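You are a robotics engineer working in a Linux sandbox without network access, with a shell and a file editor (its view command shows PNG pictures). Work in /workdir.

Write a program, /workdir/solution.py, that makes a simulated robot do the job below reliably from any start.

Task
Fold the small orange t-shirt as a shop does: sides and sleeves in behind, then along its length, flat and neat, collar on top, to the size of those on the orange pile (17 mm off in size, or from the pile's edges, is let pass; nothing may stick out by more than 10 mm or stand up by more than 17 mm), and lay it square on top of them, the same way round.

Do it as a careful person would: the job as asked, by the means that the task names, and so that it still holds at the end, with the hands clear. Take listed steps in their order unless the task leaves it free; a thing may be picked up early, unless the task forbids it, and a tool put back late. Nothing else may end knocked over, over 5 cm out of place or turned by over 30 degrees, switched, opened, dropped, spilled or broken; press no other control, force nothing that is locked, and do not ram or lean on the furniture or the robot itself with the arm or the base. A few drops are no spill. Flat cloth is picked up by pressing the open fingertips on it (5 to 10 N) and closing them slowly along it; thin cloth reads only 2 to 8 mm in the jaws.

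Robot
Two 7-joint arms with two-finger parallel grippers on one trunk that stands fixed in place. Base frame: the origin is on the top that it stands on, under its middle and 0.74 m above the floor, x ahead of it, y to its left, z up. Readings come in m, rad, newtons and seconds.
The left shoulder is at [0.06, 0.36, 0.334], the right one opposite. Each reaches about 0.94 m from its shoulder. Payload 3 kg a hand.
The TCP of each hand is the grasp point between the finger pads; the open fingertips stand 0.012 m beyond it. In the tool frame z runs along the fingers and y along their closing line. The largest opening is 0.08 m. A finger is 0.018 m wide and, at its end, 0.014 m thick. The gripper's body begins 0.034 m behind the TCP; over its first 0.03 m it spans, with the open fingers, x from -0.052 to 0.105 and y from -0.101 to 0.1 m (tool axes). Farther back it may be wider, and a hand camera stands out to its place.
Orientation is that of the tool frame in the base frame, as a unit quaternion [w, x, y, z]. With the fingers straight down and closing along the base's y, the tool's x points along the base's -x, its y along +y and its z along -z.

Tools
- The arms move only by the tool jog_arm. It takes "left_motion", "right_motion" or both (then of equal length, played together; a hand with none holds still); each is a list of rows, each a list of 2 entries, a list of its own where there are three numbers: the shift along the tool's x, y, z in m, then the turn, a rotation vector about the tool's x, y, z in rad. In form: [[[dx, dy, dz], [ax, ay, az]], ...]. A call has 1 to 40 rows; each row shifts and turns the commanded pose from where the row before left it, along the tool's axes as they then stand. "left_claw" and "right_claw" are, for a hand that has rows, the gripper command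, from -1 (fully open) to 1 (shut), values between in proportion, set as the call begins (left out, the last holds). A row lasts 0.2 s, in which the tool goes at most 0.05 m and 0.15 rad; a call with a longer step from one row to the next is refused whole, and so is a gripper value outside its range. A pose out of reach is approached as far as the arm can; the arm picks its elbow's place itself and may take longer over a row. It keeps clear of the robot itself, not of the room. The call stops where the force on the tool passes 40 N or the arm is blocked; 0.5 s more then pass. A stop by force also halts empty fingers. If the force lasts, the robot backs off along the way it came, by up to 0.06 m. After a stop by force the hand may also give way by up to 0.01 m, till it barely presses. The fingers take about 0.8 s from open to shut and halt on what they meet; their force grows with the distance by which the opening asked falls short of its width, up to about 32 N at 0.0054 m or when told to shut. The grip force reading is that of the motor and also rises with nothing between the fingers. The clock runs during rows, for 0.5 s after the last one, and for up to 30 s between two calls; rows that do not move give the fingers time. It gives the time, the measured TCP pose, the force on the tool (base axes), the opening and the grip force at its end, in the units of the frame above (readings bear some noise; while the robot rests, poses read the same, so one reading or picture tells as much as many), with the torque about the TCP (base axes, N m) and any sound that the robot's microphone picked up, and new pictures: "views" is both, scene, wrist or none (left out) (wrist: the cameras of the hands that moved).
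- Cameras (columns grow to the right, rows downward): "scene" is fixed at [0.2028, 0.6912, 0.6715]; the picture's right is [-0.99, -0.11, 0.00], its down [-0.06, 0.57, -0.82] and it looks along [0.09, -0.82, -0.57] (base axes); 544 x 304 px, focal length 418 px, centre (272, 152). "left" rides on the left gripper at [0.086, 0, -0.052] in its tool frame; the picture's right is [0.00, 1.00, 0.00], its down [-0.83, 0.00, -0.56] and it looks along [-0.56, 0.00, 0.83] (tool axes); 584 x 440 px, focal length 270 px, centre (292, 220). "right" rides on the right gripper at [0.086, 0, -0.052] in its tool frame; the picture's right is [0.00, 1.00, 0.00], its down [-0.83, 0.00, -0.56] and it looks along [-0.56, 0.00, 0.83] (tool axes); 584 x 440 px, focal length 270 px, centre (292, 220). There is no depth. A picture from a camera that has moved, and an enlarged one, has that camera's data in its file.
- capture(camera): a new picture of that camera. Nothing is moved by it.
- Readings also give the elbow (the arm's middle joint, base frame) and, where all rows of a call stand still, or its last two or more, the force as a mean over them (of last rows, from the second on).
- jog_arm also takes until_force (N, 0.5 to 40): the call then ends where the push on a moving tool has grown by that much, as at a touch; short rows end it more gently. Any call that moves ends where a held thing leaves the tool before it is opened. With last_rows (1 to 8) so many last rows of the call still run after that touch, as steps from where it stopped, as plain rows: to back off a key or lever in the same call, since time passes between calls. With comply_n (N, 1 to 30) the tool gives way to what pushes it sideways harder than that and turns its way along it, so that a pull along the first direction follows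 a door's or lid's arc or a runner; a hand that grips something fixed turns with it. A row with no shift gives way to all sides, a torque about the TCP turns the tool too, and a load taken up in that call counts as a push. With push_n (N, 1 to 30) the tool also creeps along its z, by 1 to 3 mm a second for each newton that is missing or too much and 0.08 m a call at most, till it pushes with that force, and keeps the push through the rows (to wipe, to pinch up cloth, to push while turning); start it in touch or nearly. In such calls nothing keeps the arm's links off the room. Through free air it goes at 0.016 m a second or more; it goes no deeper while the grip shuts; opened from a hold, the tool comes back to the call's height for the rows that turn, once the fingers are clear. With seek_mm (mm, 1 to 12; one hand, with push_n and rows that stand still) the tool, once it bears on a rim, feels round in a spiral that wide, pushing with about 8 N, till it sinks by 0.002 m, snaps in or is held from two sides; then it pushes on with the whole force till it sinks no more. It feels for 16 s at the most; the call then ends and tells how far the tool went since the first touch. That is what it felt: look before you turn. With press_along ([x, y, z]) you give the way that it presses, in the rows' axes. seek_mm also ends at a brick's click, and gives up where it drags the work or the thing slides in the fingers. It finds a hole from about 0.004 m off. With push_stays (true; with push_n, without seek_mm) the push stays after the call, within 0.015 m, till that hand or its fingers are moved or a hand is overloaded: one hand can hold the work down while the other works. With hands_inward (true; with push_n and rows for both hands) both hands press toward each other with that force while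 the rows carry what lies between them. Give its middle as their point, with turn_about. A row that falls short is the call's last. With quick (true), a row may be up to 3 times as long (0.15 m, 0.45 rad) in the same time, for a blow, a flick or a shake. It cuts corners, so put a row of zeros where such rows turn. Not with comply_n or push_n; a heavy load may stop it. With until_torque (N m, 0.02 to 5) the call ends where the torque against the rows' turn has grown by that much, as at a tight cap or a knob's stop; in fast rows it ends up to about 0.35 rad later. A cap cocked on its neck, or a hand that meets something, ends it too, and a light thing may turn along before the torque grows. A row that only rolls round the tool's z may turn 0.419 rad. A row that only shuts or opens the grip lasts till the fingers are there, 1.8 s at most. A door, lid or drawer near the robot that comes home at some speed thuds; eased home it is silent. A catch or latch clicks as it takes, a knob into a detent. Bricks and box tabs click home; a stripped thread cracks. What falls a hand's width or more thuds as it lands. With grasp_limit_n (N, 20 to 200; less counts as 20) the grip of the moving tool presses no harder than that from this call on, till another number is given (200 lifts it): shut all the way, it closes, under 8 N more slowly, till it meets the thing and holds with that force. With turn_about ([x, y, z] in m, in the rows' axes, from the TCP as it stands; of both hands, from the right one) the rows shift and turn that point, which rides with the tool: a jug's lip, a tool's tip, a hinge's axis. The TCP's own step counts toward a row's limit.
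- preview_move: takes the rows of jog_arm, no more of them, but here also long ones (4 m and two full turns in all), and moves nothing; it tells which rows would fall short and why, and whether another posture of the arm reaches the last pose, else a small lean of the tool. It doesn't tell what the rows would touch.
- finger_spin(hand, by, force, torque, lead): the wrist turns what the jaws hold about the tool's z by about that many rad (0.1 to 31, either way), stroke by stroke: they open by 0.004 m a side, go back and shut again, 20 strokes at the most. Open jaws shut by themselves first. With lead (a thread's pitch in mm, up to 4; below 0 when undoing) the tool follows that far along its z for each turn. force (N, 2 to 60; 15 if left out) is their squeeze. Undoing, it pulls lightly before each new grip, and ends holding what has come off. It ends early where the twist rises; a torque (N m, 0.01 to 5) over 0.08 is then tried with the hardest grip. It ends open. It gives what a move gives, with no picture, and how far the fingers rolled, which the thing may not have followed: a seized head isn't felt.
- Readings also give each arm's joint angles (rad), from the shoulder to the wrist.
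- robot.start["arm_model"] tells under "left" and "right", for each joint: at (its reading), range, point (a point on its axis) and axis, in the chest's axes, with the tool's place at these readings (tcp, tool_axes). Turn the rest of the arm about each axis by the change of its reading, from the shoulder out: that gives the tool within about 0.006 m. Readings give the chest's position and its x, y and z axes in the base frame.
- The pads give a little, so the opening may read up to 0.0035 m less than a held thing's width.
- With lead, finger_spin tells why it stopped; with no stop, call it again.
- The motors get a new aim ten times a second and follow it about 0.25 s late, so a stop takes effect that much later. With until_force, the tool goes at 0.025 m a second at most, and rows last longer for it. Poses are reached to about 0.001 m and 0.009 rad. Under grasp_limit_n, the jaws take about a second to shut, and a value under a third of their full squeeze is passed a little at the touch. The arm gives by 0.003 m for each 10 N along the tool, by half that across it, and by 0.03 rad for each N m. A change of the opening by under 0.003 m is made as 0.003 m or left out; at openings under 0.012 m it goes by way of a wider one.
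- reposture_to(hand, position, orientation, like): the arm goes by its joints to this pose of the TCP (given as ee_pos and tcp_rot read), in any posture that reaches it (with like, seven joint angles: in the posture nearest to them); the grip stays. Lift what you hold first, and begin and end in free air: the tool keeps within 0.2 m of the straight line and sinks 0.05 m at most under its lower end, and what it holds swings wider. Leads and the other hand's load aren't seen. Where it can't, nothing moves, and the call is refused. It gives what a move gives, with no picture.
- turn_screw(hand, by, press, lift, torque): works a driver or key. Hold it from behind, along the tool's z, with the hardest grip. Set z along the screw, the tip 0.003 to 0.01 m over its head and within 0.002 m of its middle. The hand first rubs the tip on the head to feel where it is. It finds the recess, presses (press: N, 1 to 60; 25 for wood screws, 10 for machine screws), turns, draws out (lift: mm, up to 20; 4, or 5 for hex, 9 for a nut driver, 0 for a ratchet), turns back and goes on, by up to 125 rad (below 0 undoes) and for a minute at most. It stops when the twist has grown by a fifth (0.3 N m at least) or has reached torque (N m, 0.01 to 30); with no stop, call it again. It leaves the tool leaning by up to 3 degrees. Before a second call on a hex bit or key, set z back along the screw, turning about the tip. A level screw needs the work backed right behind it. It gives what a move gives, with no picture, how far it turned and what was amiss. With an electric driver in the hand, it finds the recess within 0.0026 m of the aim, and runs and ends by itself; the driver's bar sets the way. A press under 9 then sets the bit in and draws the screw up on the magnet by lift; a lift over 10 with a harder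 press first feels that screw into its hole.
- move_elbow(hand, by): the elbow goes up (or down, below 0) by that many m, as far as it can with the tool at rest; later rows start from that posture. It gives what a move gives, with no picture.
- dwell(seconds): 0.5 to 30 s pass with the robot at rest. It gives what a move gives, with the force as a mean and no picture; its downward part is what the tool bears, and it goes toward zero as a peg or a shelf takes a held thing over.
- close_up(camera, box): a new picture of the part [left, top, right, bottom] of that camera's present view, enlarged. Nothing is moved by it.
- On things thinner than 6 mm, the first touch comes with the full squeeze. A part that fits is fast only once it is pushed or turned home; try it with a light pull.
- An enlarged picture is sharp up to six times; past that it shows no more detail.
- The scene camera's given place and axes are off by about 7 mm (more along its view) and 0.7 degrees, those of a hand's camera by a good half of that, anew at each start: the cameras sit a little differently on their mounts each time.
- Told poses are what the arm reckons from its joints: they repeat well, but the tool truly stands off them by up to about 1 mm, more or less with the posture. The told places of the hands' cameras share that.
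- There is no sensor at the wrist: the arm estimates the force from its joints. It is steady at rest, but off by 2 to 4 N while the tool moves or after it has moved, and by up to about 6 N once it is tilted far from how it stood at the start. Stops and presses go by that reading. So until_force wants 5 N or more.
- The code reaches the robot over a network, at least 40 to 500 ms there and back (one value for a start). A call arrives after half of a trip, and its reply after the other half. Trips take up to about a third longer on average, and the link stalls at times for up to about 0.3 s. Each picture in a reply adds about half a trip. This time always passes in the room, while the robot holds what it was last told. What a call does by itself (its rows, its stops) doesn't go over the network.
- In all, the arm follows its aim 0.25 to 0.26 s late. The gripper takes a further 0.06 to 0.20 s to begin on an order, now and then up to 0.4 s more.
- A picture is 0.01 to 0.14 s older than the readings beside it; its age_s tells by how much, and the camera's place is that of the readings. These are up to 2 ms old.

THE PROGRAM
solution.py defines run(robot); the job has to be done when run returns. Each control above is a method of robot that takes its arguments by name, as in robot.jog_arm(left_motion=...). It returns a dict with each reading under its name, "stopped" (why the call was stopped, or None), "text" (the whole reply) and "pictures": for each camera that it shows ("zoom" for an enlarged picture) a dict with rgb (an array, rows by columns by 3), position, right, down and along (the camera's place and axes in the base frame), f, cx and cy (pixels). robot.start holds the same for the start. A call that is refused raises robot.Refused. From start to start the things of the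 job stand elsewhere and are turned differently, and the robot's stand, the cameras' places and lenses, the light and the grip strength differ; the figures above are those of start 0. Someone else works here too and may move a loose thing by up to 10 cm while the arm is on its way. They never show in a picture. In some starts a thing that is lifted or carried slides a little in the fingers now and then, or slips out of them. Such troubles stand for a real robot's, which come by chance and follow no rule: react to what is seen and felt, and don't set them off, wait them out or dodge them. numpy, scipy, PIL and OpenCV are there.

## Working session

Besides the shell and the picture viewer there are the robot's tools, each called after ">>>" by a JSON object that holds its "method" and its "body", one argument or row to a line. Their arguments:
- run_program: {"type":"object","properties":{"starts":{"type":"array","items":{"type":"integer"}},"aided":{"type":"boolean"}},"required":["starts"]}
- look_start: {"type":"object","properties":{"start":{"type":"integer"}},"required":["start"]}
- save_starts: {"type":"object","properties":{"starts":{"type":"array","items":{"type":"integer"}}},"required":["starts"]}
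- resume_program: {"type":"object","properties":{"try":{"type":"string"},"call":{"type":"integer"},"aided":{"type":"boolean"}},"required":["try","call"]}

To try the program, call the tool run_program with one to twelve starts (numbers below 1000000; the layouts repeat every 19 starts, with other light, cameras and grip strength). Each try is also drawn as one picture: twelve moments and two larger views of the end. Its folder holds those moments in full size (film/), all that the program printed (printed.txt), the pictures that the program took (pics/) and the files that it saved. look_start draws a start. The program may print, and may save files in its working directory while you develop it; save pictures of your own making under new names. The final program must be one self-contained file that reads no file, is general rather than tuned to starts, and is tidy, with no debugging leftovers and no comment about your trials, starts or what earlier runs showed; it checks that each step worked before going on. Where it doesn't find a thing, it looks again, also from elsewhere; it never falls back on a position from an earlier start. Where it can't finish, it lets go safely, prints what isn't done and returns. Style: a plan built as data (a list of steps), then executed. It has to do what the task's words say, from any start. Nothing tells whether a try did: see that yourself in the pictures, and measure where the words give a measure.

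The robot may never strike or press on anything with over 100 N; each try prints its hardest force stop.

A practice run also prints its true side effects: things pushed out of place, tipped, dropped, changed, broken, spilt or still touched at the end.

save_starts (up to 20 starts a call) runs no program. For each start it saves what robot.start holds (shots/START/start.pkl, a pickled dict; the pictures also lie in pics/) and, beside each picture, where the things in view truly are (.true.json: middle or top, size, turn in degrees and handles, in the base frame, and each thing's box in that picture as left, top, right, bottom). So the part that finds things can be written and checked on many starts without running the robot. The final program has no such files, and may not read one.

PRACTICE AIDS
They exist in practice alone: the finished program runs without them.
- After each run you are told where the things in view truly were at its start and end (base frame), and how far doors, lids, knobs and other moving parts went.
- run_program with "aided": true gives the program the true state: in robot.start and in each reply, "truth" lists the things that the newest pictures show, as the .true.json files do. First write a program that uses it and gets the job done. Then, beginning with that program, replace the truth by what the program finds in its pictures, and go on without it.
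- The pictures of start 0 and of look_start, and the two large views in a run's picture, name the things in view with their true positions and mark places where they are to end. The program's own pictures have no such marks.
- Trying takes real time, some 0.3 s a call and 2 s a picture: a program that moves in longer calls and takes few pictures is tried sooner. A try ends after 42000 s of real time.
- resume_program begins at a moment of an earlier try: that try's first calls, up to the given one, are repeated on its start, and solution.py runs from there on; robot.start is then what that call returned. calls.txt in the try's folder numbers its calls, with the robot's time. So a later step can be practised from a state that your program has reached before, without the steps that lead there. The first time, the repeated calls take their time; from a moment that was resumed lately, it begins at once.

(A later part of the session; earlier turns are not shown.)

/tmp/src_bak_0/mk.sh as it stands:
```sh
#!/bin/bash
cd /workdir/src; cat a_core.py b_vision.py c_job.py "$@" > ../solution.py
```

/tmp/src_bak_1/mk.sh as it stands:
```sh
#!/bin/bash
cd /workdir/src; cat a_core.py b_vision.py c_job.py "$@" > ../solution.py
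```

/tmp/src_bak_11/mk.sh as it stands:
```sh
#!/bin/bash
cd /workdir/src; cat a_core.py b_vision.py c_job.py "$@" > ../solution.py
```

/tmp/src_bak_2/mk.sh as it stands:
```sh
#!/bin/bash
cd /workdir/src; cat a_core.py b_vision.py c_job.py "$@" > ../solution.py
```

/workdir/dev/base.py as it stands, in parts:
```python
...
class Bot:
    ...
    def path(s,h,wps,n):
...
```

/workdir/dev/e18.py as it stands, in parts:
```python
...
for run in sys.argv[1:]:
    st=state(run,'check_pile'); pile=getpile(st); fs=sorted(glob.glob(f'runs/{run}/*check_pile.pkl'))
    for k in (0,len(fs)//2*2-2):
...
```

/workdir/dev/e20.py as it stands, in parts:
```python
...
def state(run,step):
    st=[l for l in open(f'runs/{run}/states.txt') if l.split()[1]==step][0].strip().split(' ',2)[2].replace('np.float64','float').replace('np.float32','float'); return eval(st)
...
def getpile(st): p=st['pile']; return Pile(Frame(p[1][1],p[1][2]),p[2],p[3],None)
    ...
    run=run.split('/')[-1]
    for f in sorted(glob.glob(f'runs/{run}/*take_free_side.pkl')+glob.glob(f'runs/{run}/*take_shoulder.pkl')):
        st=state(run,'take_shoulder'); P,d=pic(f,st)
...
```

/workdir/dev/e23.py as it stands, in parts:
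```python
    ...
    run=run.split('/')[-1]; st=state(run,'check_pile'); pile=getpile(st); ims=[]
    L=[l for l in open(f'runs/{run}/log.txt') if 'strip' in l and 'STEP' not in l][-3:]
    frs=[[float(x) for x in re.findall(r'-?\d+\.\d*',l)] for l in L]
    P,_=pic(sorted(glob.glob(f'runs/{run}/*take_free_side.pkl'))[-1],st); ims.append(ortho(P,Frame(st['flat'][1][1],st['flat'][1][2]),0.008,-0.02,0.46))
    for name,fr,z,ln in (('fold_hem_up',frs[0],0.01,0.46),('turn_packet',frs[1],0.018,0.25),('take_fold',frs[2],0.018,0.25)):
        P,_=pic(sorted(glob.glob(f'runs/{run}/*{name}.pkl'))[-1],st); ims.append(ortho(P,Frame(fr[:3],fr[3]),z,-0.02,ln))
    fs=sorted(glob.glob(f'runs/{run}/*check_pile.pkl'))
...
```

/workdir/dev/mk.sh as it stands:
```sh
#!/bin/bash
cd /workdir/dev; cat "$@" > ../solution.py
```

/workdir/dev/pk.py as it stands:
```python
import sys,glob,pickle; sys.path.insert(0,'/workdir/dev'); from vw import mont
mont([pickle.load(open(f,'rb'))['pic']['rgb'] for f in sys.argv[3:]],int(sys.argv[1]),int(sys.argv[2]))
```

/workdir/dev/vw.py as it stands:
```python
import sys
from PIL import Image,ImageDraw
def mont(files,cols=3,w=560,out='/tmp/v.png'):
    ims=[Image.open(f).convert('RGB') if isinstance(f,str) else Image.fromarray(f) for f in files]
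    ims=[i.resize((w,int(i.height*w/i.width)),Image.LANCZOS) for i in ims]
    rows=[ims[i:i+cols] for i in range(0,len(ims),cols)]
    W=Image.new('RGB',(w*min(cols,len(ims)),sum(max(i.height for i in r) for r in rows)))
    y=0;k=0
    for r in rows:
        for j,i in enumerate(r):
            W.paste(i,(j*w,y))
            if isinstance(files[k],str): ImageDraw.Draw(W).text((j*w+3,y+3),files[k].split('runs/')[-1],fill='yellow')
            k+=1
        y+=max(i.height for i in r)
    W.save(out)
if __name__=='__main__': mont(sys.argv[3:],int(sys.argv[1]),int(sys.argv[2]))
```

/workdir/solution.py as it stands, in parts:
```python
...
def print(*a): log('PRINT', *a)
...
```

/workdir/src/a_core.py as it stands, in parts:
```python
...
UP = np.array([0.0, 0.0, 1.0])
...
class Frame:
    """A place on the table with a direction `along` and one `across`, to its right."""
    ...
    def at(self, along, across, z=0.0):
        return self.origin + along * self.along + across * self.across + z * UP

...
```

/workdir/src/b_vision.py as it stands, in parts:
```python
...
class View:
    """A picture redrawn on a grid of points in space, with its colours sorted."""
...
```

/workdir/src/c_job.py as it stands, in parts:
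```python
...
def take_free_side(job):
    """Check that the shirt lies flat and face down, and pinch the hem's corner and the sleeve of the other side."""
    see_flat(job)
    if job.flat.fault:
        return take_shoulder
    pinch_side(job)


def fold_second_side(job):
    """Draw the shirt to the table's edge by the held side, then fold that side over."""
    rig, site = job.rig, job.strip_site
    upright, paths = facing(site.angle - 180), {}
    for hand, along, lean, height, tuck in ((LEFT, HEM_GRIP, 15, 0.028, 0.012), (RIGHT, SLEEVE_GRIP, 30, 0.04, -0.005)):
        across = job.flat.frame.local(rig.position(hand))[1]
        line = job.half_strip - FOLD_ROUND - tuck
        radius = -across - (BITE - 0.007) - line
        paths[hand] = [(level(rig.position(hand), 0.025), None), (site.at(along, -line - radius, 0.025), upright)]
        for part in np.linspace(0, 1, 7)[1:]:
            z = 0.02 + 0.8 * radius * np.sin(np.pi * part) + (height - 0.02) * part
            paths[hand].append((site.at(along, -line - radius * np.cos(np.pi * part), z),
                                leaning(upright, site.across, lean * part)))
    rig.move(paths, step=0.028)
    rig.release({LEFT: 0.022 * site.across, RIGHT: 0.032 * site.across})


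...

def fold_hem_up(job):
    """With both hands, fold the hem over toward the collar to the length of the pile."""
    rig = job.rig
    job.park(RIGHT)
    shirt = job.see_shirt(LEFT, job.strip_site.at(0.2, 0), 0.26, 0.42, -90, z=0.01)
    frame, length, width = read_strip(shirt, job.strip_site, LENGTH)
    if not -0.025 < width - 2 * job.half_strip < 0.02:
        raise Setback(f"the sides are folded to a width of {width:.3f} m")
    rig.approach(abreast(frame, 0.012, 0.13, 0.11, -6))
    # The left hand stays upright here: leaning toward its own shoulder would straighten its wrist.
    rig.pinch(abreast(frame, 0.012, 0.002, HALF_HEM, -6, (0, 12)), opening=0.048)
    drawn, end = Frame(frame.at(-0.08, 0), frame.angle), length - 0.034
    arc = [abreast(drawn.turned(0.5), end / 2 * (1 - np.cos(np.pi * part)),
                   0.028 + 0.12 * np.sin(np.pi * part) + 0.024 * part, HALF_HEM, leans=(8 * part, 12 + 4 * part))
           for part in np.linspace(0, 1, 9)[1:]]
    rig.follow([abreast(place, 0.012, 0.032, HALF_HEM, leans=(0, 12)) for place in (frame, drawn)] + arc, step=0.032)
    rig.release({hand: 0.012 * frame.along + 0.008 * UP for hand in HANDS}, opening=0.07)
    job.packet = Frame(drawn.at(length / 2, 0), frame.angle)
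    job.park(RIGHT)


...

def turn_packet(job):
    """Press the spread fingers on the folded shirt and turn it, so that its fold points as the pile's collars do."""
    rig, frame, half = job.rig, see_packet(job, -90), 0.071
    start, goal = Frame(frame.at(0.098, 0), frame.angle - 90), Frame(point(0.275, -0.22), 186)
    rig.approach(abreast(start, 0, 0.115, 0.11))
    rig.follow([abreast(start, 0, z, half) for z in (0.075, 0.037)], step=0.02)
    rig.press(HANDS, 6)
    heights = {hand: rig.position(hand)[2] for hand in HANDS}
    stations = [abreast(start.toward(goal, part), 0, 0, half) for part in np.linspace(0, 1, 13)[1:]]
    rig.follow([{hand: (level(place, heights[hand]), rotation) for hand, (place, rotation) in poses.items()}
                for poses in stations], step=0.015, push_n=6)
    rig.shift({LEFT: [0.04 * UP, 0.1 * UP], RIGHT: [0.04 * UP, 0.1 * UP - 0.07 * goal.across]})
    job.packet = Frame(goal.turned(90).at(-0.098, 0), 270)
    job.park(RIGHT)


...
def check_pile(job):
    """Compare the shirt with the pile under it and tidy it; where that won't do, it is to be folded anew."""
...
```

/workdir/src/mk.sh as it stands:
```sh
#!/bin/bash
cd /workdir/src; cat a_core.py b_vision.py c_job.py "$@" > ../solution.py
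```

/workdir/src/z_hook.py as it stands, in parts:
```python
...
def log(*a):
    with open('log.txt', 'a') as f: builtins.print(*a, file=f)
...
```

```bash
cd /workdir; src/mk.sh; for d in runs/062_*; do echo "== $d"; grep -E "PRINT|laid|TAKE OFF|STEP (lay_flat|check_pile)|lowest|   flat" $d/log.txt | sed -e 's/pile \[.*//' -e 's/real.*//' -e 's/   flat.*len/   flat len/' | grep -v "STEP check" | cut -c1-150; done
```

```text
== runs/062_start126
   lowest [ 0.025 -0.024 -0.523] -44
STEP lay_flat call 75 t=156 
   flat len 0.422 seam [-0.138 -0.056  0.001] it lies face up
   flat len 0.435 seam [-0.155  0.029  0.001] 
   laid [0.    0.003] [0.052 0.008 0.025 0.   ] summit [-0.036  0.042] 0.077 up True 
   laid [-0.     0.003] [ 0.049  0.007  0.024 -0.   ] summit [-0.038  0.042] 0.077 up True 
TAKE OFF
PRINT Could not find its lowest corner: the shirt is not seen to hang from the hand.
PRINT Could not pick it up by a sleeve: the fingers did not get hold of the cloth.
PRINT Could not pick it up by a sleeve: the fingers did not get hold of the cloth.
PRINT Could not pick it up by a sleeve: the fingers did not get hold of the cloth.
== runs/062_start127
   lowest [-0.03  -0.04  -0.513] -127
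STEP lay_flat call 71 t=137 
   flat len 0.419 seam [-0.146 -0.119  0.004] it lies face up
   flat len 0.439 seam [-0.162  0.014  0.001] 
   laid [-0.004  0.002] [ 0.053  0.004 -0.059 -0.001] summit [0.034 0.038] 0.084 up True 
   laid [-0.004  0.002] [ 0.052  0.005 -0.058 -0.001] summit [-0.076 -0.014] 0.087 up True 
   laid [-0.004  0.002] [ 0.053  0.004 -0.056 -0.001] summit [-0.074 -0.026] 0.081 up True 
   laid [-0.004  0.002] [ 0.052  0.004 -0.056 -0.001] summit [-0.06   0.034] 0.081 up True 
TAKE OFF
   lowest [ 0.02  -0.059 -0.419] -71
PRINT Could not take the other sleeve: the left hand does not hold the hem's corner.
   lowest [ 0.027  0.026 -0.509] 44
STEP lay_flat call 310 t=604 
== runs/062_start128
   lowest [-0.007 -0.048 -0.517] -99
STEP lay_flat call 69 t=134 
   flat len 0.428 seam [-0.161 -0.009  0.004] it lies face up
   flat len 0.431 seam [-0.158 -0.048  0.001] 
   laid [0.001 0.005] [-0.029 -0.002 -0.009 -0.004] summit [-0.034  0.026] 0.081 up True 
   laid [0.001 0.005] [-0.03  -0.002 -0.01  -0.004] summit [ 0.01  -0.032] 0.081 up True 
   laid [0.001 0.005] [-0.029 -0.001 -0.004 -0.003] summit [0.044 0.046] 0.079 up True 
TAKE OFF
PRINT Could not find its lowest corner: the shirt is not seen to hang from the hand.
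   lowest [ 0.016 -0.04  -0.335] -68
PRINT Could not take the corner of its hem: the right hand does not hold a sleeve's end.
   lowest [-0.034  0.018 -0.498] 152
== runs/062_start129
   lowest [-0.01  -0.04  -0.526] -103
STEP lay_flat call 73 t=127 
   flat len 0.422 seam [-0.087 -0.251  0.008] it lies face up, the fold is crooked, the fold is off its line
   flat len 0.444 seam [-0.127 -0.138  0.001] the fold is crooked
   flat len 0.442 seam [-0.127 -0.136  0.001] the fold is crooked
   flat len 0.433 seam [-0.152 -0.029  0.002] it lies face up
   flat len 0.433 seam [-0.152 -0.029  0.002] it lies face up
   flat len 0.430 seam [-0.161  0.09   0.005] 
   laid [ 0.004 -0.002] [0.03  0.001 0.035 0.001] summit [0.014 0.036] 0.089 up True 
   laid [ 0.004 -0.004] [0.03  0.001 0.038 0.003] summit [-0.014  0.05 ] 0.084 up True 
   laid [ 0.004 -0.004] [0.024 0.    0.038 0.004] summit [0.038 0.046] 0.084 up True 
   laid [ 0.004 -0.003] [0.025 0.001 0.038 0.004] summit [-0.04  0.06] 0.083 up True 
TAKE OFF
PRINT Could not find its lowest corner: the shirt is not seen to hang from the hand.
   lowest [-0.006 -0.076 -0.345] -95
PRINT Could not take the other sleeve: the left hand does not hold the hem's corner.
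== runs/062_start130
   lowest [-0.003 -0.04  -0.514] -95
STEP lay_flat call 69 t=132 
   flat length is off, the fold is crooked, the sleeve is not spread
   flat len 0.433 seam [-0.134 -0.099  0.002] the fold is crooked
   flat len 0.433 seam [-0.132 -0.105  0.002] 
   flat len 0.434 seam [-0.132 -0.106  0.002] 
   laid [ 0.001 -0.003] [-0.031  0.014  0.047  0.008] summit [-0.036 -0.034] 0.083 up True 
   laid [ 0.003 -0.002] [-0.009  0.01   0.015  0.006] summit [-0.06  -0.038] 0.079 up True 
   laid [ 0.004 -0.002] [-0.015  0.007  0.014  0.006] summit [-0.07  -0.058] 0.079 up True 
   laid [ 0.003 -0.002] [-0.005  0.007  0.015  0.006] summit [ 0.042 -0.044] 0.08 up True 
TAKE OFF
   lowest [ 0.022 -0.043 -0.436] -63
PRINT Could not take the other sleeve: the left hand does not hold the hem's corner.
   lowest [ 0.01   0.012 -0.454] 49
PRINT Could not take the other sleeve: the left hand does not hold the hem's corner.
== runs/062_start131
   lowest [-0.014 -0.032 -0.508] -114
STEP lay_flat call 75 t=139 
   flat len 0.426 seam [-0.137 -0.132  0.008] it lies face up, the fold is crooked
   flat len 0.438 seam [-0.149  0.035  0.001] 
   laid [ 0.005 -0.001] [0.002 0.002 0.053 0.012] summit [-0.084  0.018] 0.08 up True 
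   laid [ 0.008 -0.002] [0.004 0.004 0.054 0.007] summit [0.044 0.034] 0.08 up True 
   laid [ 0.008 -0.003] [0.002 0.004 0.055 0.007] summit [0.018 0.04 ] 0.077 up True 
TAKE OFF
   lowest [-0.041  0.064 -0.324] 123
PRINT Could not take the corner of its hem: the right hand does not hold a sleeve's end.
   lowest [-0.025 -0.039 -0.489] -123
STEP lay_flat call 288 t=577 
== runs/062_start132
   lowest [-0.016 -0.032 -0.513] -117
STEP lay_flat call 75 t=140 
   flat len 0.419 seam [-0.144 -0.094  0.002] it lies face up, the fold is crooked
   flat len 0.434 seam [-0.164  0.122  0.002] 
   laid [-0.001  0.007] [ 0.006  0.004  0.006 -0.005] summit [-0.006  0.036] 0.088 up True 
   laid [-0.001  0.005] [ 0.002  0.004  0.001 -0.005] summit [0.028 0.036] 0.087 up True 
   laid [-0.001  0.007] [ 0.003  0.003  0.005 -0.005] summit [-0.038  0.048] 0.086 up True 
   laid [-0.001  0.007] [ 0.003  0.004 -0.005 -0.004] summit [-0.076  0.042] 0.083 up True 
TAKE OFF
   lowest [-0.041  0.042 -0.333] 135
PRINT Could not take the corner of its hem: the right hand does not hold a sleeve's end.
   lowest [ 0.033 -0.002 -0.476] -3
PRINT Could not take the other sleeve: the left hand does not hold the hem's corner.
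== runs/062_start133
   lowest [-0.021 -0.04  -0.52 ] -118
STEP lay_flat call 77 t=145 
   flat len 0.412 seam [-0.141 -0.105  0.004] it lies face up
   flat len 0.434 seam [-0.16  -0.009  0.002] 
   laid [0.    0.005] [0.011 0.004 0.036 0.015] summit [-0.084  0.036] 0.081 up True 
   laid [0.001 0.004] [0.023 0.007 0.024 0.01 ] summit [-0.04  0.05] 0.078 up True 
   laid [0.001 0.003] [0.031 0.009 0.019 0.008] summit [-0.048  0.046] 0.078 up True 
   laid [0.001 0.002] [0.041 0.009 0.017 0.008] summit [-0.052  0.046] 0.079 up True 
TAKE OFF
   lowest [ 0.059 -0.04  -0.414] -34
PRINT Could not take the other sleeve: the left hand does not hold the hem's corner.
   lowest [-0.015 -0.022 -0.441] -125
PRINT Could not take the other sleeve: the left hand does not hold the hem's corner.
== runs/062_start135
   lowest [-0.012 -0.043 -0.516] -106
STEP lay_flat call 64 t=138 
   flat len 0.424 seam [-0.16  -0.045  0.002] it lies face up, the fold is crooked, the sleeve is not spread
   flat len 0.436 seam [-0.16  -0.011  0.002] 
   laid [-0.002  0.   ] [0.034 0.001 0.062 0.004] summit [0.04  0.016] 0.078 up True 
TAKE OFF
   lowest [ 0.035 -0.025 -0.43 ] -36
PRINT Could not take the other sleeve: the left hand does not hold the hem's corner.
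   lowest [ 0.059  0.03  -0.492] 27
PRINT Could not take the corner of its hem: the right hand does not hold a sleeve's end.
== runs/062_start136
   lowest [-0.01  -0.05  -0.519] -102
STEP lay_flat call 69 t=145 
   flat len 0.416 seam [-0.164 -0.002  0.001] it lies face up
   flat len 0.435 seam [-0.154 -0.006  0.001] 
   laid [ 0.003 -0.004] [-0.022  0.005 -0.033  0.002] summit [0.02  0.012] 0.081 up True 
   laid [ 0.001 -0.004] [-0.023  0.005 -0.031  0.002] summit [-0.028  0.034] 0.08 up True 
TAKE OFF
   lowest [-0.003  0.035 -0.3  ] 95
PRINT Could not take the corner of its hem: the right hand does not hold a sleeve's end.
   lowest [-0.035 -0.002 -0.475] -177
PRINT Could not take the other sleeve: the left hand does not hold the hem's corner.
== runs/062_start138
   lowest [-0.013 -0.031 -0.525] -114
STEP lay_flat call 62 t=116 
   flat len 0.421 seam [-0.158 -0.041  0.001] it lies face up
   flat len 0.434 seam [-0.173  0.072  0.001] 
   laid [-0.001  0.005] [ 0.038 -0.002  0.015 -0.001] summit [0.04 0.04] 0.082 up True 
   laid [-0.001  0.006] [ 0.041 -0.002  0.018 -0.   ] summit [0.038 0.066] 0.079 up True 
TAKE OFF
   lowest [ 0.051 -0.051 -0.397] -45
PRINT Could not take the other sleeve: the left hand does not hold the hem's corner.
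   lowest [-0.006  0.054 -0.487] 96
PRINT Could not take the other sleeve: the left hand does not hold the hem's corner.
== runs/062_start142
   lowest [-0.027 -0.037 -0.514] -126
   lowest [ 0.045  0.    -0.523] 0
STEP lay_flat call 84 t=159 
   flat len 0.426 seam [-0.154 -0.046  0.007] it lies face up
   flat len 0.434 seam [-0.146 -0.133  0.002] the fold is crooked
   flat len 0.432 seam [-0.146 -0.132  0.002] the fold is crooked
   flat len 0.435 seam [-0.158  0.012  0.003] it lies face up
   flat len 0.436 seam [-0.159  0.015  0.003] it lies face up
   flat len 0.435 seam [-0.16  -0.034  0.001] 
   laid [-0.002 -0.003] [0.058 0.014 0.074 0.017] summit [-0.056  0.032] 0.088 up True 
   laid [-0.001 -0.001] [0.055 0.016 0.074 0.011] summit [-0.016  0.056] 0.084 up True 
   laid [ 0.001 -0.002] [0.052 0.015 0.048 0.01 ] summit [0.05  0.066] 0.082 up True 
   laid [ 0.    -0.003] [0.054 0.017 0.06  0.013] summit [-0.036  0.054] 0.082 up True 
TAKE OFF
PRINT Could not find its lowest corner: the shirt is not seen to hang from the hand.
   lowest [-0.039 -0.079 -0.345] -116
PRINT Could not take the other sleeve: the left hand does not hold the hem's corner.
```

```bash
cd /workdir; cat > dev/e30.py <<'EOF'
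# first attempt: strip / packet / laid first / laid last, to scale
import sys; sys.path.insert(0,'/workdir/dev'); from e20 import *
def ortho(P,fr,z,a0,a1,h=0.125,g=0.001):
    ac,al=np.meshgrid(np.arange(-h,h,g),np.arange(a0,a1,g),indexing='ij')
    return View(P,fr.at(al[...,None],ac[...,None])+z*UP).rgb.copy()
rows=[]
for run in sys.argv[1:]:
    run=run.split('/')[-1]
    try: st=state(run,'check_pile')
    except IndexError: continue
    pile=getpile(st); ims=[]; fs=sorted(glob.glob(f'runs/{run}/*check_pile.pkl')); n0=fs[0]
    txt=open(f'runs/{run}/log.txt').read().split('STEP check_pile')[0].split('\n')
    L=[l for l in txt if 'strip' in l and 'STEP' not in l][-3:]
    frs=[[float(x) for x in re.findall(r'-?\d+\.\d*',l)] for l in L]
    for name,fr,z,ln in (('fold_hem_up',frs[0],0.01,0.45),('turn_packet',frs[1],0.018,0.25)):
        P,_=pic([f for f in sorted(glob.glob(f'runs/{run}/*{name}.pkl')) if f<n0][-1],st); ims.append(ortho(P,Frame(fr[:3],fr[3]),z,-0.015,ln))
    for f in (fs[0],fs[-2],fs[-1]):
        P,_=pic(f,st); im=ortho(P,pile.frame,0.064,-0.135,0.135)
        cv2.rectangle(im,(int(135-pile.length*500),int(125-pile.width*500)),(int(135+pile.length*500),int(125+pile.width*500)),(0,255,0),1); ims.append(im)
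    row=np.hstack([im[:250] for im in ims]); cv2.putText(row,run,(3,12),0,0.45,(255,255,0)); rows.append(row)
w=min(r.shape[1] for r in rows); im=np.vstack([r[:,:w] for r in rows])[...,::-1]
cv2.imwrite('/tmp/v.png',cv2.resize(im,None,fx=0.66,fy=0.66,interpolation=cv2.INTER_AREA) if len(rows)>6 else im)
EOF
python3 dev/e30.py runs/062_*
```

```text
(no output)
```

View /tmp/v.png

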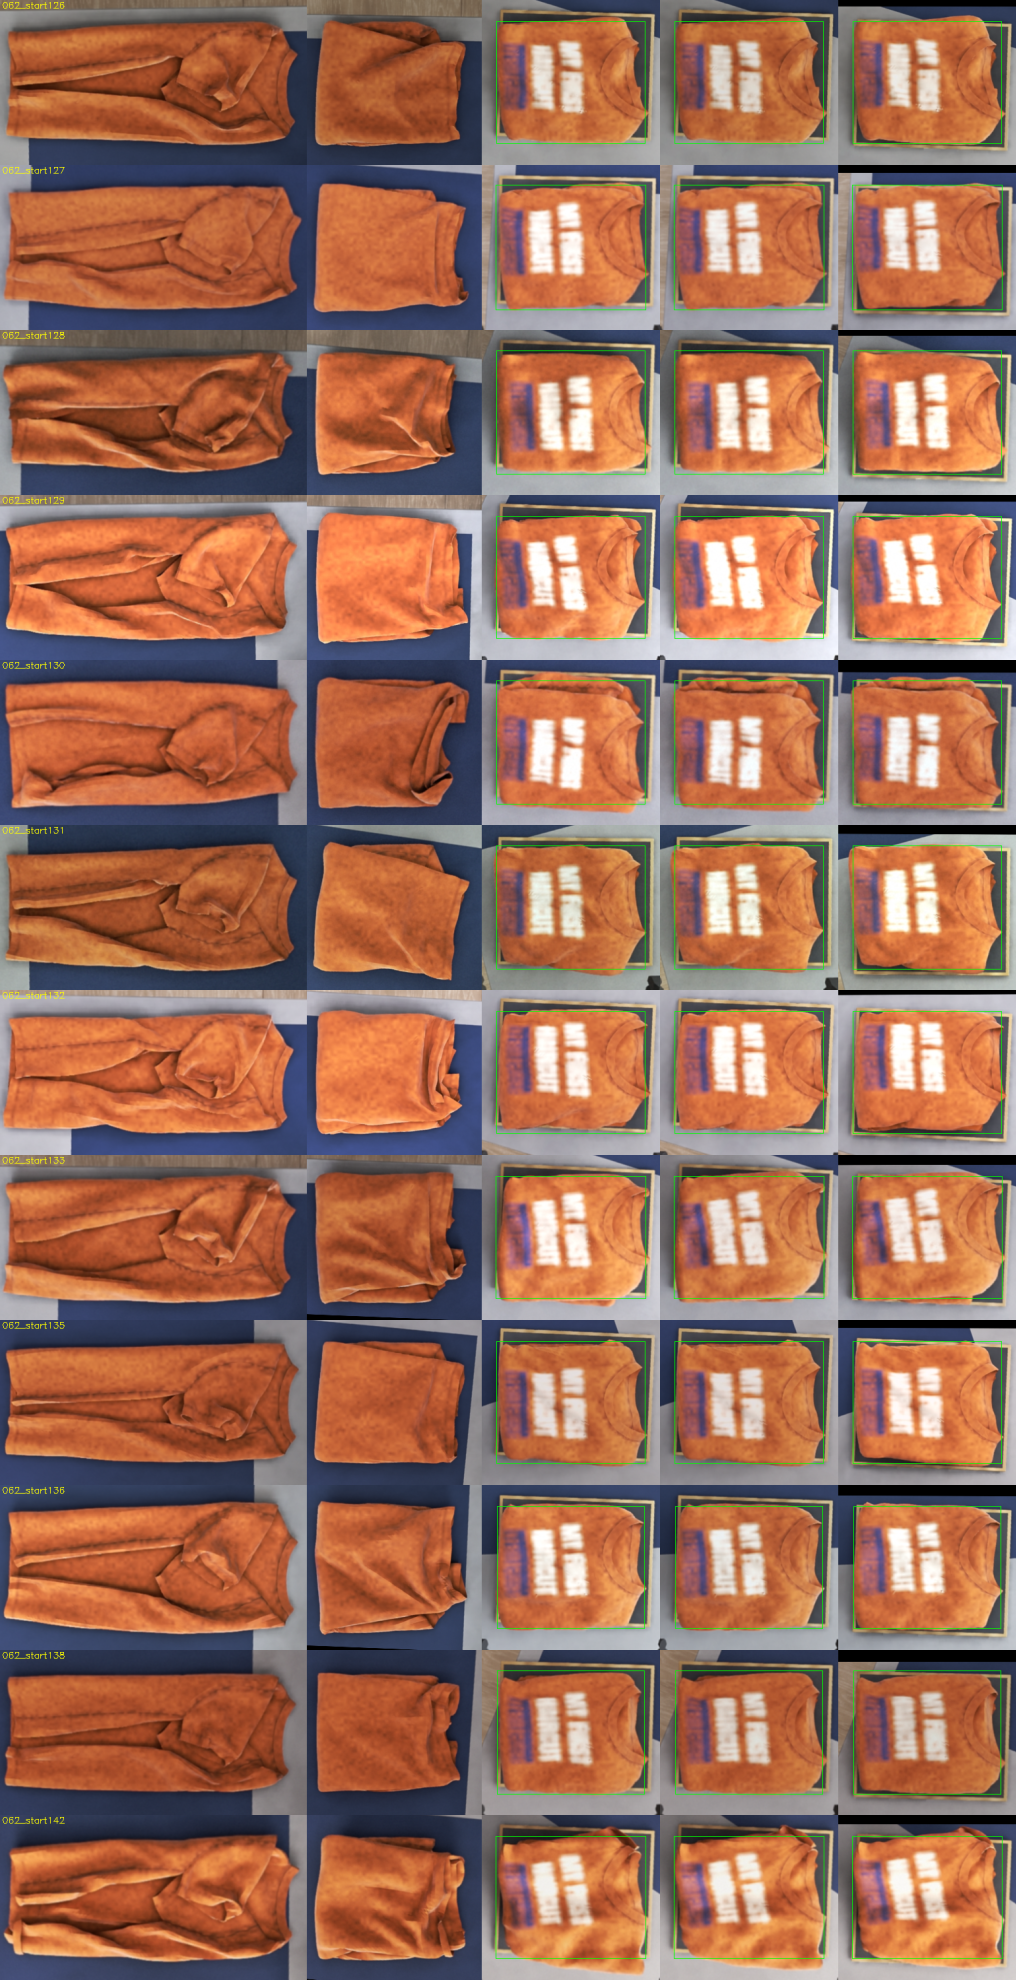

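```bash
cd /workdir; for d in runs/062_*; do echo "== $d $(grep -A12 'TAKE OFF' $d/log.txt | grep -E 'touch' | sed -e 's/array//' -e 's/gap.*//' | tr '\n' ' ') $(grep -A30 'TAKE OFF' $d/log.txt | grep -E -m1 'lowest' | cut -c1-60)"; grep -E "STEP lay_folded" $d/log.txt | sed 's/.*real [0-9]*//' | tr '\n' ' '; echo; done; python3 - <<'EOF'
import sys; sys.path.insert(0,'/workdir/dev'); from e20 import *
from vw import mont
def ortho(P,fr,z,a0,a1,h0,h1,g=0.001):
    ac,al=np.meshgrid(np.arange(h0,h1,g),np.arange(a0,a1,g),indexing='ij')
    return View(P,fr.at(al[...,None],ac[...,None])+z*UP).rgb.copy()
ims=[]
for d in sorted(glob.glob('runs/062_*')):
    run=d[5:]; st=state(run,'fold_second_side'); n0=sorted(glob.glob(d+'/*fold_hem_up.pkl'))[0]
    P,_=pic([f for f in sorted(glob.glob(d+'/*take_free_side.pkl')) if f<n0][-1],st); im=ortho(P,Frame(st['flat'][1][1],st['flat'][1][2]),0.008,-0.03,0.46,-0.19,0.12); cv2.putText(im,run,(3,12),0,0.45,(255,255,0)); ims.append(im)
mont(ims,3,520)
EOF
```

```text
== runs/062_start126    touch 201 ('r', ([ 0.504, -0.084,  0.07 ]), 0.0084, [2.2, -0.4, 7.4])     touch 210 ('l', ([ 0.421, -0.172,  0.015]), 0.0795, [1.5, -0.8, 0.6])   PRINT Could not find its lowest corner: the shirt is not see
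 ('l', 0.0029) ('r', 0.0038) 
== runs/062_start127    touch 209 ('r', ([ 0.5  , -0.245,  0.067]), 0.0047, [4.4, -0.7, 6.2])     touch 218 ('l', ([ 0.397, -0.307,  0.015]), 0.0796, [1.3, -0.3, 1.5])      lowest [ 0.02  -0.059 -0.419] -71
 ('l', 0.0031) ('r', 0.0034) 
== runs/062_start128    touch 198 ('r', ([ 0.501, -0.128,  0.069]), 0.007, [-0.1, 0.1, 7.2])     touch 207 ('l', ([ 0.424, -0.22 ,  0.015]), 0.0797, [-1.1, 0.8, 0.4])   PRINT Could not find its lowest corner: the shirt is not see
 ('l', 0.0026) ('r', 0.0019) 
== runs/062_start129    touch 253 ('r', ([ 0.526, -0.116,  0.07 ]), 0.0047, [3.6, 0.1, 7.6])     touch 262 ('l', ([ 0.455, -0.215,  0.016]), 0.08, [-3.4, -0.1, 0.7])   PRINT Could not find its lowest corner: the shirt is not see
 ('l', 0.0043) ('r', 0.0037)  ('l', 0.0025) ('r', 0.0034)  ('l', 0.0025) ('r', 0.0037) 
== runs/062_start130    touch 227 ('r', ([ 0.54 , -0.236,  0.069]), 0.0061, [0.1, -1.4, 7.3])     touch 236 ('l', ([ 0.436, -0.302,  0.015]), 0.0798, [-0.3, -0.9, 1.3])      lowest [ 0.022 -0.043 -0.436] -63
 ('l', 0.0046) ('r', 0.0042) 
== runs/062_start131    touch 204 ('r', ([ 0.56 , -0.193,  0.068]), 0.0065, [0.4, 2.2, 7.2])     touch 213 ('l', ([ 0.438, -0.237,  0.016]), 0.0796, [-1.8, -0.9, -0.1])      lowest [-0.041  0.064 -0.324] 123
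 ('l', 0.0029) ('r', 0.0036) 
== runs/062_start132    touch 213 ('r', ([ 0.49 , -0.1  ,  0.069]), 0.007, [-0.3, -1.8, 8.3])     touch 222 ('l', ([ 0.403, -0.179,  0.016]), 0.08, [-1.5, 2.2, -0.3])      lowest [-0.041  0.042 -0.333] 135
 ('l', 0.0025) ('r', 0.0038) 
== runs/062_start133    touch 231 ('r', ([ 0.487, -0.059,  0.067]), 0.0038, [2.1, 0.0, 6.9])     touch 240 ('l', ([ 0.403, -0.154,  0.016]), 0.0796, [0.4, -0.7, 1.7])      lowest [ 0.059 -0.04  -0.414] -34
 ('l', 0.0038) ('r', 0.0044) 
== runs/062_start135    touch 175 ('r', ([ 0.57 , -0.096,  0.068]), 0.0046, [0.2, -1.3, 6.8])     touch 184 ('l', ([ 0.445, -0.122,  0.016]), 0.0798, [-1.8, 1.0, -0.8])      lowest [ 0.035 -0.025 -0.43 ] -36
 ('l', 0.0029) ('r', 0.0038) 
== runs/062_start136    touch 189 ('r', ([ 0.529, -0.215,  0.068]), 0.006, [2.8, -4.3, 7.2])     touch 198 ('l', ([ 0.422, -0.272,  0.016]), 0.0796, [0.0, -1.1, -0.1])      lowest [-0.003  0.035 -0.3  ] 95
 ('l', 0.0024) ('r', 0.0036) 
== runs/062_start138    touch 186 ('r', ([ 0.524, -0.321,  0.068]), 0.0035, [0.4, -0.3, 6.7])     touch 195 ('l', ([ 0.451, -0.417,  0.015]), 0.0796, [1.7, -0.7, 2.5])      lowest [ 0.051 -0.051 -0.397] -45
 ('l', 0.0025) ('r', 0.0042) 
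== runs/062_start142    touch 293 ('r', ([ 0.519, -0.207,  0.068]), 0.0043, [2.5, -0.1, 6.8])     touch 302 ('l', ([ 0.463, -0.312,  0.015]), 0.08, [0.7, -0.5, -0.4])   PRINT Could not find its lowest corner: the shirt is not see
 ('l', 0.0027) ('r', 0.003)  ('l', 0.0025) ('r', 0.002)  ('l', 0.003) ('r', 0.0035) 
```

View /tmp/v.png

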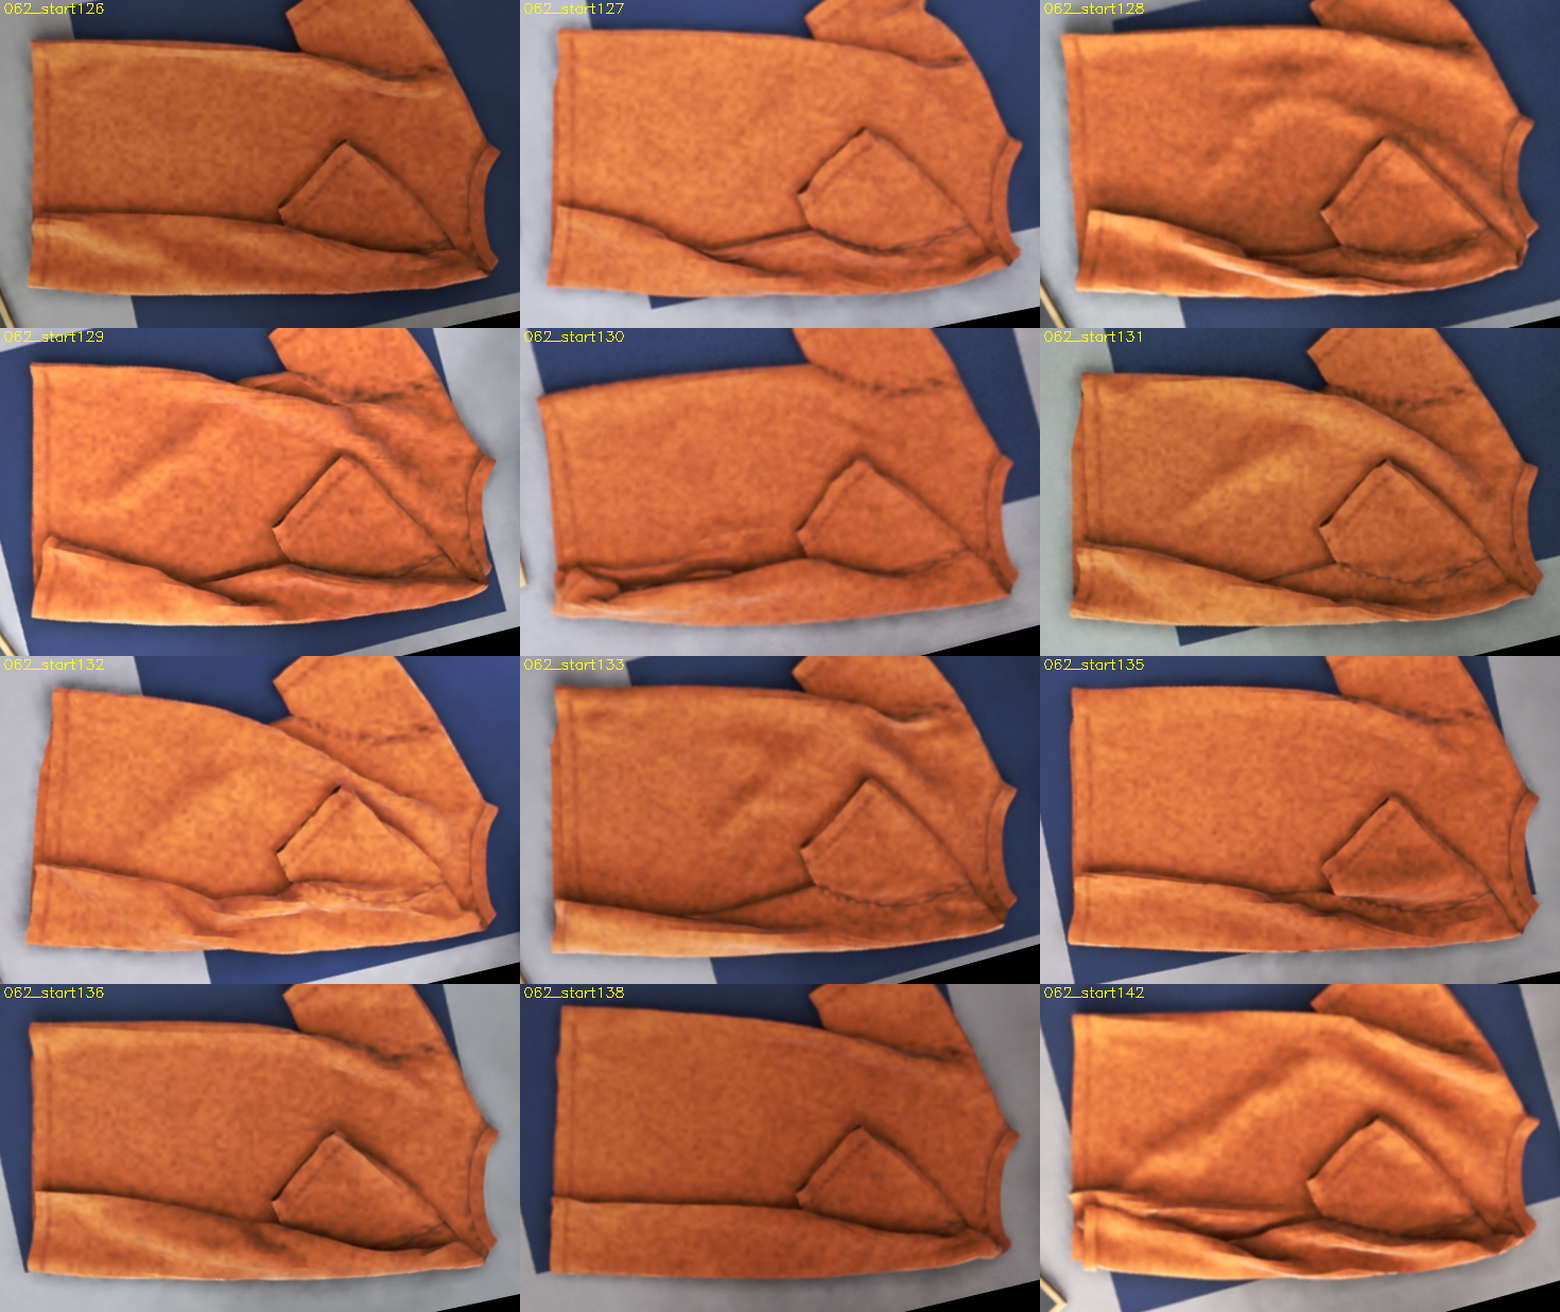

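```bash
cd /workdir; grep -H "^SHOULDER_IN" runs/*/solution.py | sed -e 's/_start[0-9]*\/solution.py//' -e 's/#.*//' | uniq | tail -30; python3 - <<'EOF'
import glob,re
for d in sorted(glob.glob('runs/05[678]_*')+glob.glob('runs/062_*')):
    try: L=open(d+'/log.txt').read().split('\n')
    except: continue
    w=None; out=[]
    for l in L:
        if l.startswith('STEP lay_folded'): w=re.findall(r"0\.00\d+",l)
        if '   flat' in l and w: out.append((w,l[l.index('len'):][:75])); w=None
        if '   laid' in l: out.append(l[8:62]); break
    print(d[5:],*out[-2:])
EOF
```

```text
runs/033:SHOULDER_IN = 0.174          
runs/034:SHOULDER_IN = 0.174          
runs/035:SHOULDER_IN = 0.168          
runs/036:SHOULDER_IN = 0.177          
runs/037:SHOULDER_IN = 0.177          
runs/038:SHOULDER_IN = 0.177          
runs/039:SHOULDER_IN = 0.177          
runs/040:SHOULDER_IN = 0.177          
runs/041:SHOULDER_IN = 0.177          
runs/042:SHOULDER_IN = 0.177          
runs/043:SHOULDER_IN = 0.177          
runs/044:SHOULDER_IN = 0.184          
runs/045:SHOULDER_IN = 0.184          
runs/046:SHOULDER_IN = 0.184          
runs/047:SHOULDER_IN = 0.184          
runs/048:SHOULDER_IN = 0.184          
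runs/049:SHOULDER_IN = 0.184          
runs/050:SHOULDER_IN = 0.193          
runs/051:SHOULDER_IN = 0.184          
runs/052:SHOULDER_IN = 0.184          
runs/053:SHOULDER_IN = 0.184          
runs/054:SHOULDER_IN = 0.184          
runs/055:SHOULDER_IN = 0.184          
runs/056:SHOULDER_IN = 0.184          
runs/057:SHOULDER_IN = 0.184          
runs/058:SHOULDER_IN = 0.184          
runs/059:SHOULDER_IN = 0.184          
runs/060:SHOULDER_IN = 0.184          
runs/061:SHOULDER_IN = 0.184          
runs/062:SHOULDER_IN = 0.184          
056_start79 [-0.004  0.01 ] [-0.011 -0.004  0.047 -0.005] summit [
057_start100 (['0.0023', '0.0036'], 'len 0.436 seam [-0.187  0.098  0.001] ') [ 0.005 -0.009] [ 0.072  0.015 -0.021 -0.001] summit [
057_start101 (['0.0038', '0.0035'], 'len 0.433 seam [-0.149 -0.089  0.002] ') [ 0.011 -0.003] [ 0.041  0.009 -0.058  0.001] summit [
057_start102 (['0.0024', '0.0038'], 'len 0.437 seam [-0.179  0.045  0.001] ')
057_start103 (['0.0029', '0.0034'], 'len 0.435 seam [-0.16   0.053  0.001] ') [ 0.012 -0.009] [ 0.01   0.009 -0.007 -0.003] summit [
057_start104 (['0.0022', '0.0037'], 'len 0.437 seam [-0.183  0.022  0.001] ') [ 0.013 -0.01 ] [0.038 0.019 0.045 0.003] summit [-0.0
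057_start105 (['0.0024', '0.0038'], 'len 0.437 seam [-0.182  0.063  0.002] ') [0.008 0.002] [0.007 0.006 0.005 0.002] summit [0.014 
057_start106 (['0.002', '0.0037'], 'len 0.438 seam [-0.188  0.059  0.002] ') [ 0.008 -0.003] [ 0.043  0.001  0.022 -0.004] summit [
057_start95 (['0.0022', '0.0039'], 'len 0.430 seam [-0.197  0.237  0.001] it lies face up, the fold is crooked') (['0.0023', '0.004'], 'len 0.431 seam [-0.183  0.223  0.003] the fold is crooked')
057_start96 (['0.0024', '0.0041'], 'len 0.437 seam [-0.184  0.084  0.002] ') [ 0.007 -0.006] [ 0.019  0.005 -0.044  0.002] summit [
057_start97 (['0.0025', '0.004'], 'len 0.437 seam [-0.174  0.015  0.002] ') [ 0.01  -0.008] [-0.072 -0.     0.055  0.01 ] summit [
057_start98 (['0.0037', '0.0041'], 'len 0.438 seam [-0.153 -0.019  0.002] ') [ 0.015 -0.01 ] [-0.018  0.001  0.006  0.005] summit [
057_start99 (['0.0031', '0.0037'], 'len 0.435 seam [-0.181  0.201  0.002] ') [ 0.008 -0.004] [0.014 0.013 0.037 0.006] summit [-0.0
058_start100 (['0.0021', '0.0036'], 'len 0.435 seam [-0.169  0.071  0.001] ') [0.001 0.008] [ 0.059  0.004  0.034 -0.001] summit [-0
058_start102 (['0.003', '0.0038'], 'len 0.438 seam [-0.158  0.014  0.001] ') [0.002 0.001] [0.013 0.002 0.038 0.006] summit [0.024 
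058_start104 (['0.0022', '0.0037'], 'len 0.438 seam [-0.157 -0.     0.002] ') [ 0.007 -0.004] [-0.002 -0.002  0.067  0.001] summit [
058_start107 (['0.0023', '0.0039'], 'len 0.434 seam [-0.164  0.126  0.002] ') [0.009 0.002] [ 0.011  0.01  -0.052 -0.002] summit [-0
058_start108 (['0.0043', '0.0043'], 'len 0.441 seam [-0.166 -0.017  0.002] ') [-0.002  0.002] [ 0.015 -0.002  0.059  0.013] summit [
058_start109 (['0.0032', '0.0039'], 'len 0.431 seam [-0.142 -0.012  0.004] ') [0.002 0.006] [ 0.012 -0.005 -0.009  0.002] summit [0.
058_start110 (['0.0042', '0.0042'], 'len 0.432 seam [-0.191  0.123  0.002] ')
058_start111 (['0.0046', '0.0044'], 'len 0.439 seam [-0.116 -0.199  0.001] ') [-0.003  0.   ] [0.011 0.007 0.068 0.007] summit [-0.0
058_start112 (['0.0024', '0.0042'], 'len 0.435 seam [-0.164  0.035  0.001] ') [-0.002 -0.001] [0.06  0.02  0.025 0.001] summit [-0.0
058_start113 (['0.0023', '0.0037'], 'len 0.432 seam [-0.157  0.069  0.001] ') [ 0.008 -0.009] [ 0.034  0.012  0.028 -0.   ] summit [
058_start95 (['0.0029', '0.0041'], 'len 0.432 seam [-0.156 -0.001  0.002] ') [ 0.003 -0.001] [ 0.001  0.007 -0.068  0.004] summit [
058_start99 (['0.0024', '0.0041'], 'len 0.434 seam [-0.154 -0.034  0.001] ') [0.002 0.001] [ 0.022  0.    -0.048 -0.003] summit [-0
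062_start126 (['0.0029', '0.0038'], 'len 0.435 seam [-0.155  0.029  0.001] ') [0.    0.003] [0.052 0.008 0.025 0.   ] summit [-0.036
062_start127 (['0.0031', '0.0034'], 'len 0.439 seam [-0.162  0.014  0.001] ') [-0.004  0.002] [ 0.053  0.004 -0.059 -0.001] summit [
062_start128 (['0.0026', '0.0019'], 'len 0.431 seam [-0.158 -0.048  0.001] ') [0.001 0.005] [-0.029 -0.002 -0.009 -0.004] summit [-0
062_start129 (['0.0025', '0.0037'], 'len 0.430 seam [-0.161  0.09   0.005] ') [ 0.004 -0.002] [0.03  0.001 0.035 0.001] summit [0.01
062_start130 (['0.0046', '0.0042'], 'len 0.433 seam [-0.134 -0.099  0.002] the fold is crooked') [ 0.001 -0.003] [-0.031  0.014  0.047  0.008] summit [
062_start131 (['0.0029', '0.0036'], 'len 0.438 seam [-0.149  0.035  0.001] ') [ 0.005 -0.001] [0.002 0.002 0.053 0.012] summit [-0.0
062_start132 (['0.0025', '0.0038'], 'len 0.434 seam [-0.164  0.122  0.002] ') [-0.001  0.007] [ 0.006  0.004  0.006 -0.005] summit [
062_start133 (['0.0038', '0.0044'], 'len 0.434 seam [-0.16  -0.009  0.002] ') [0.    0.005] [0.011 0.004 0.036 0.015] summit [-0.084
062_start135 (['0.0029', '0.0038'], 'len 0.436 seam [-0.16  -0.011  0.002] ') [-0.002  0.   ] [0.034 0.001 0.062 0.004] summit [0.04
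062_start136 (['0.0024', '0.0036'], 'len 0.435 seam [-0.154 -0.006  0.001] ') [ 0.003 -0.004] [-0.022  0.005 -0.033  0.002] summit [
062_start138 (['0.0025', '0.0042'], 'len 0.434 seam [-0.173  0.072  0.001] ') [-0.001  0.005] [ 0.038 -0.002  0.015 -0.001] summit [
062_start142 (['0.003', '0.0035'], 'len 0.435 seam [-0.16  -0.034  0.001] ') [-0.002 -0.003] [0.058 0.014 0.074 0.017] summit [-0.0
```

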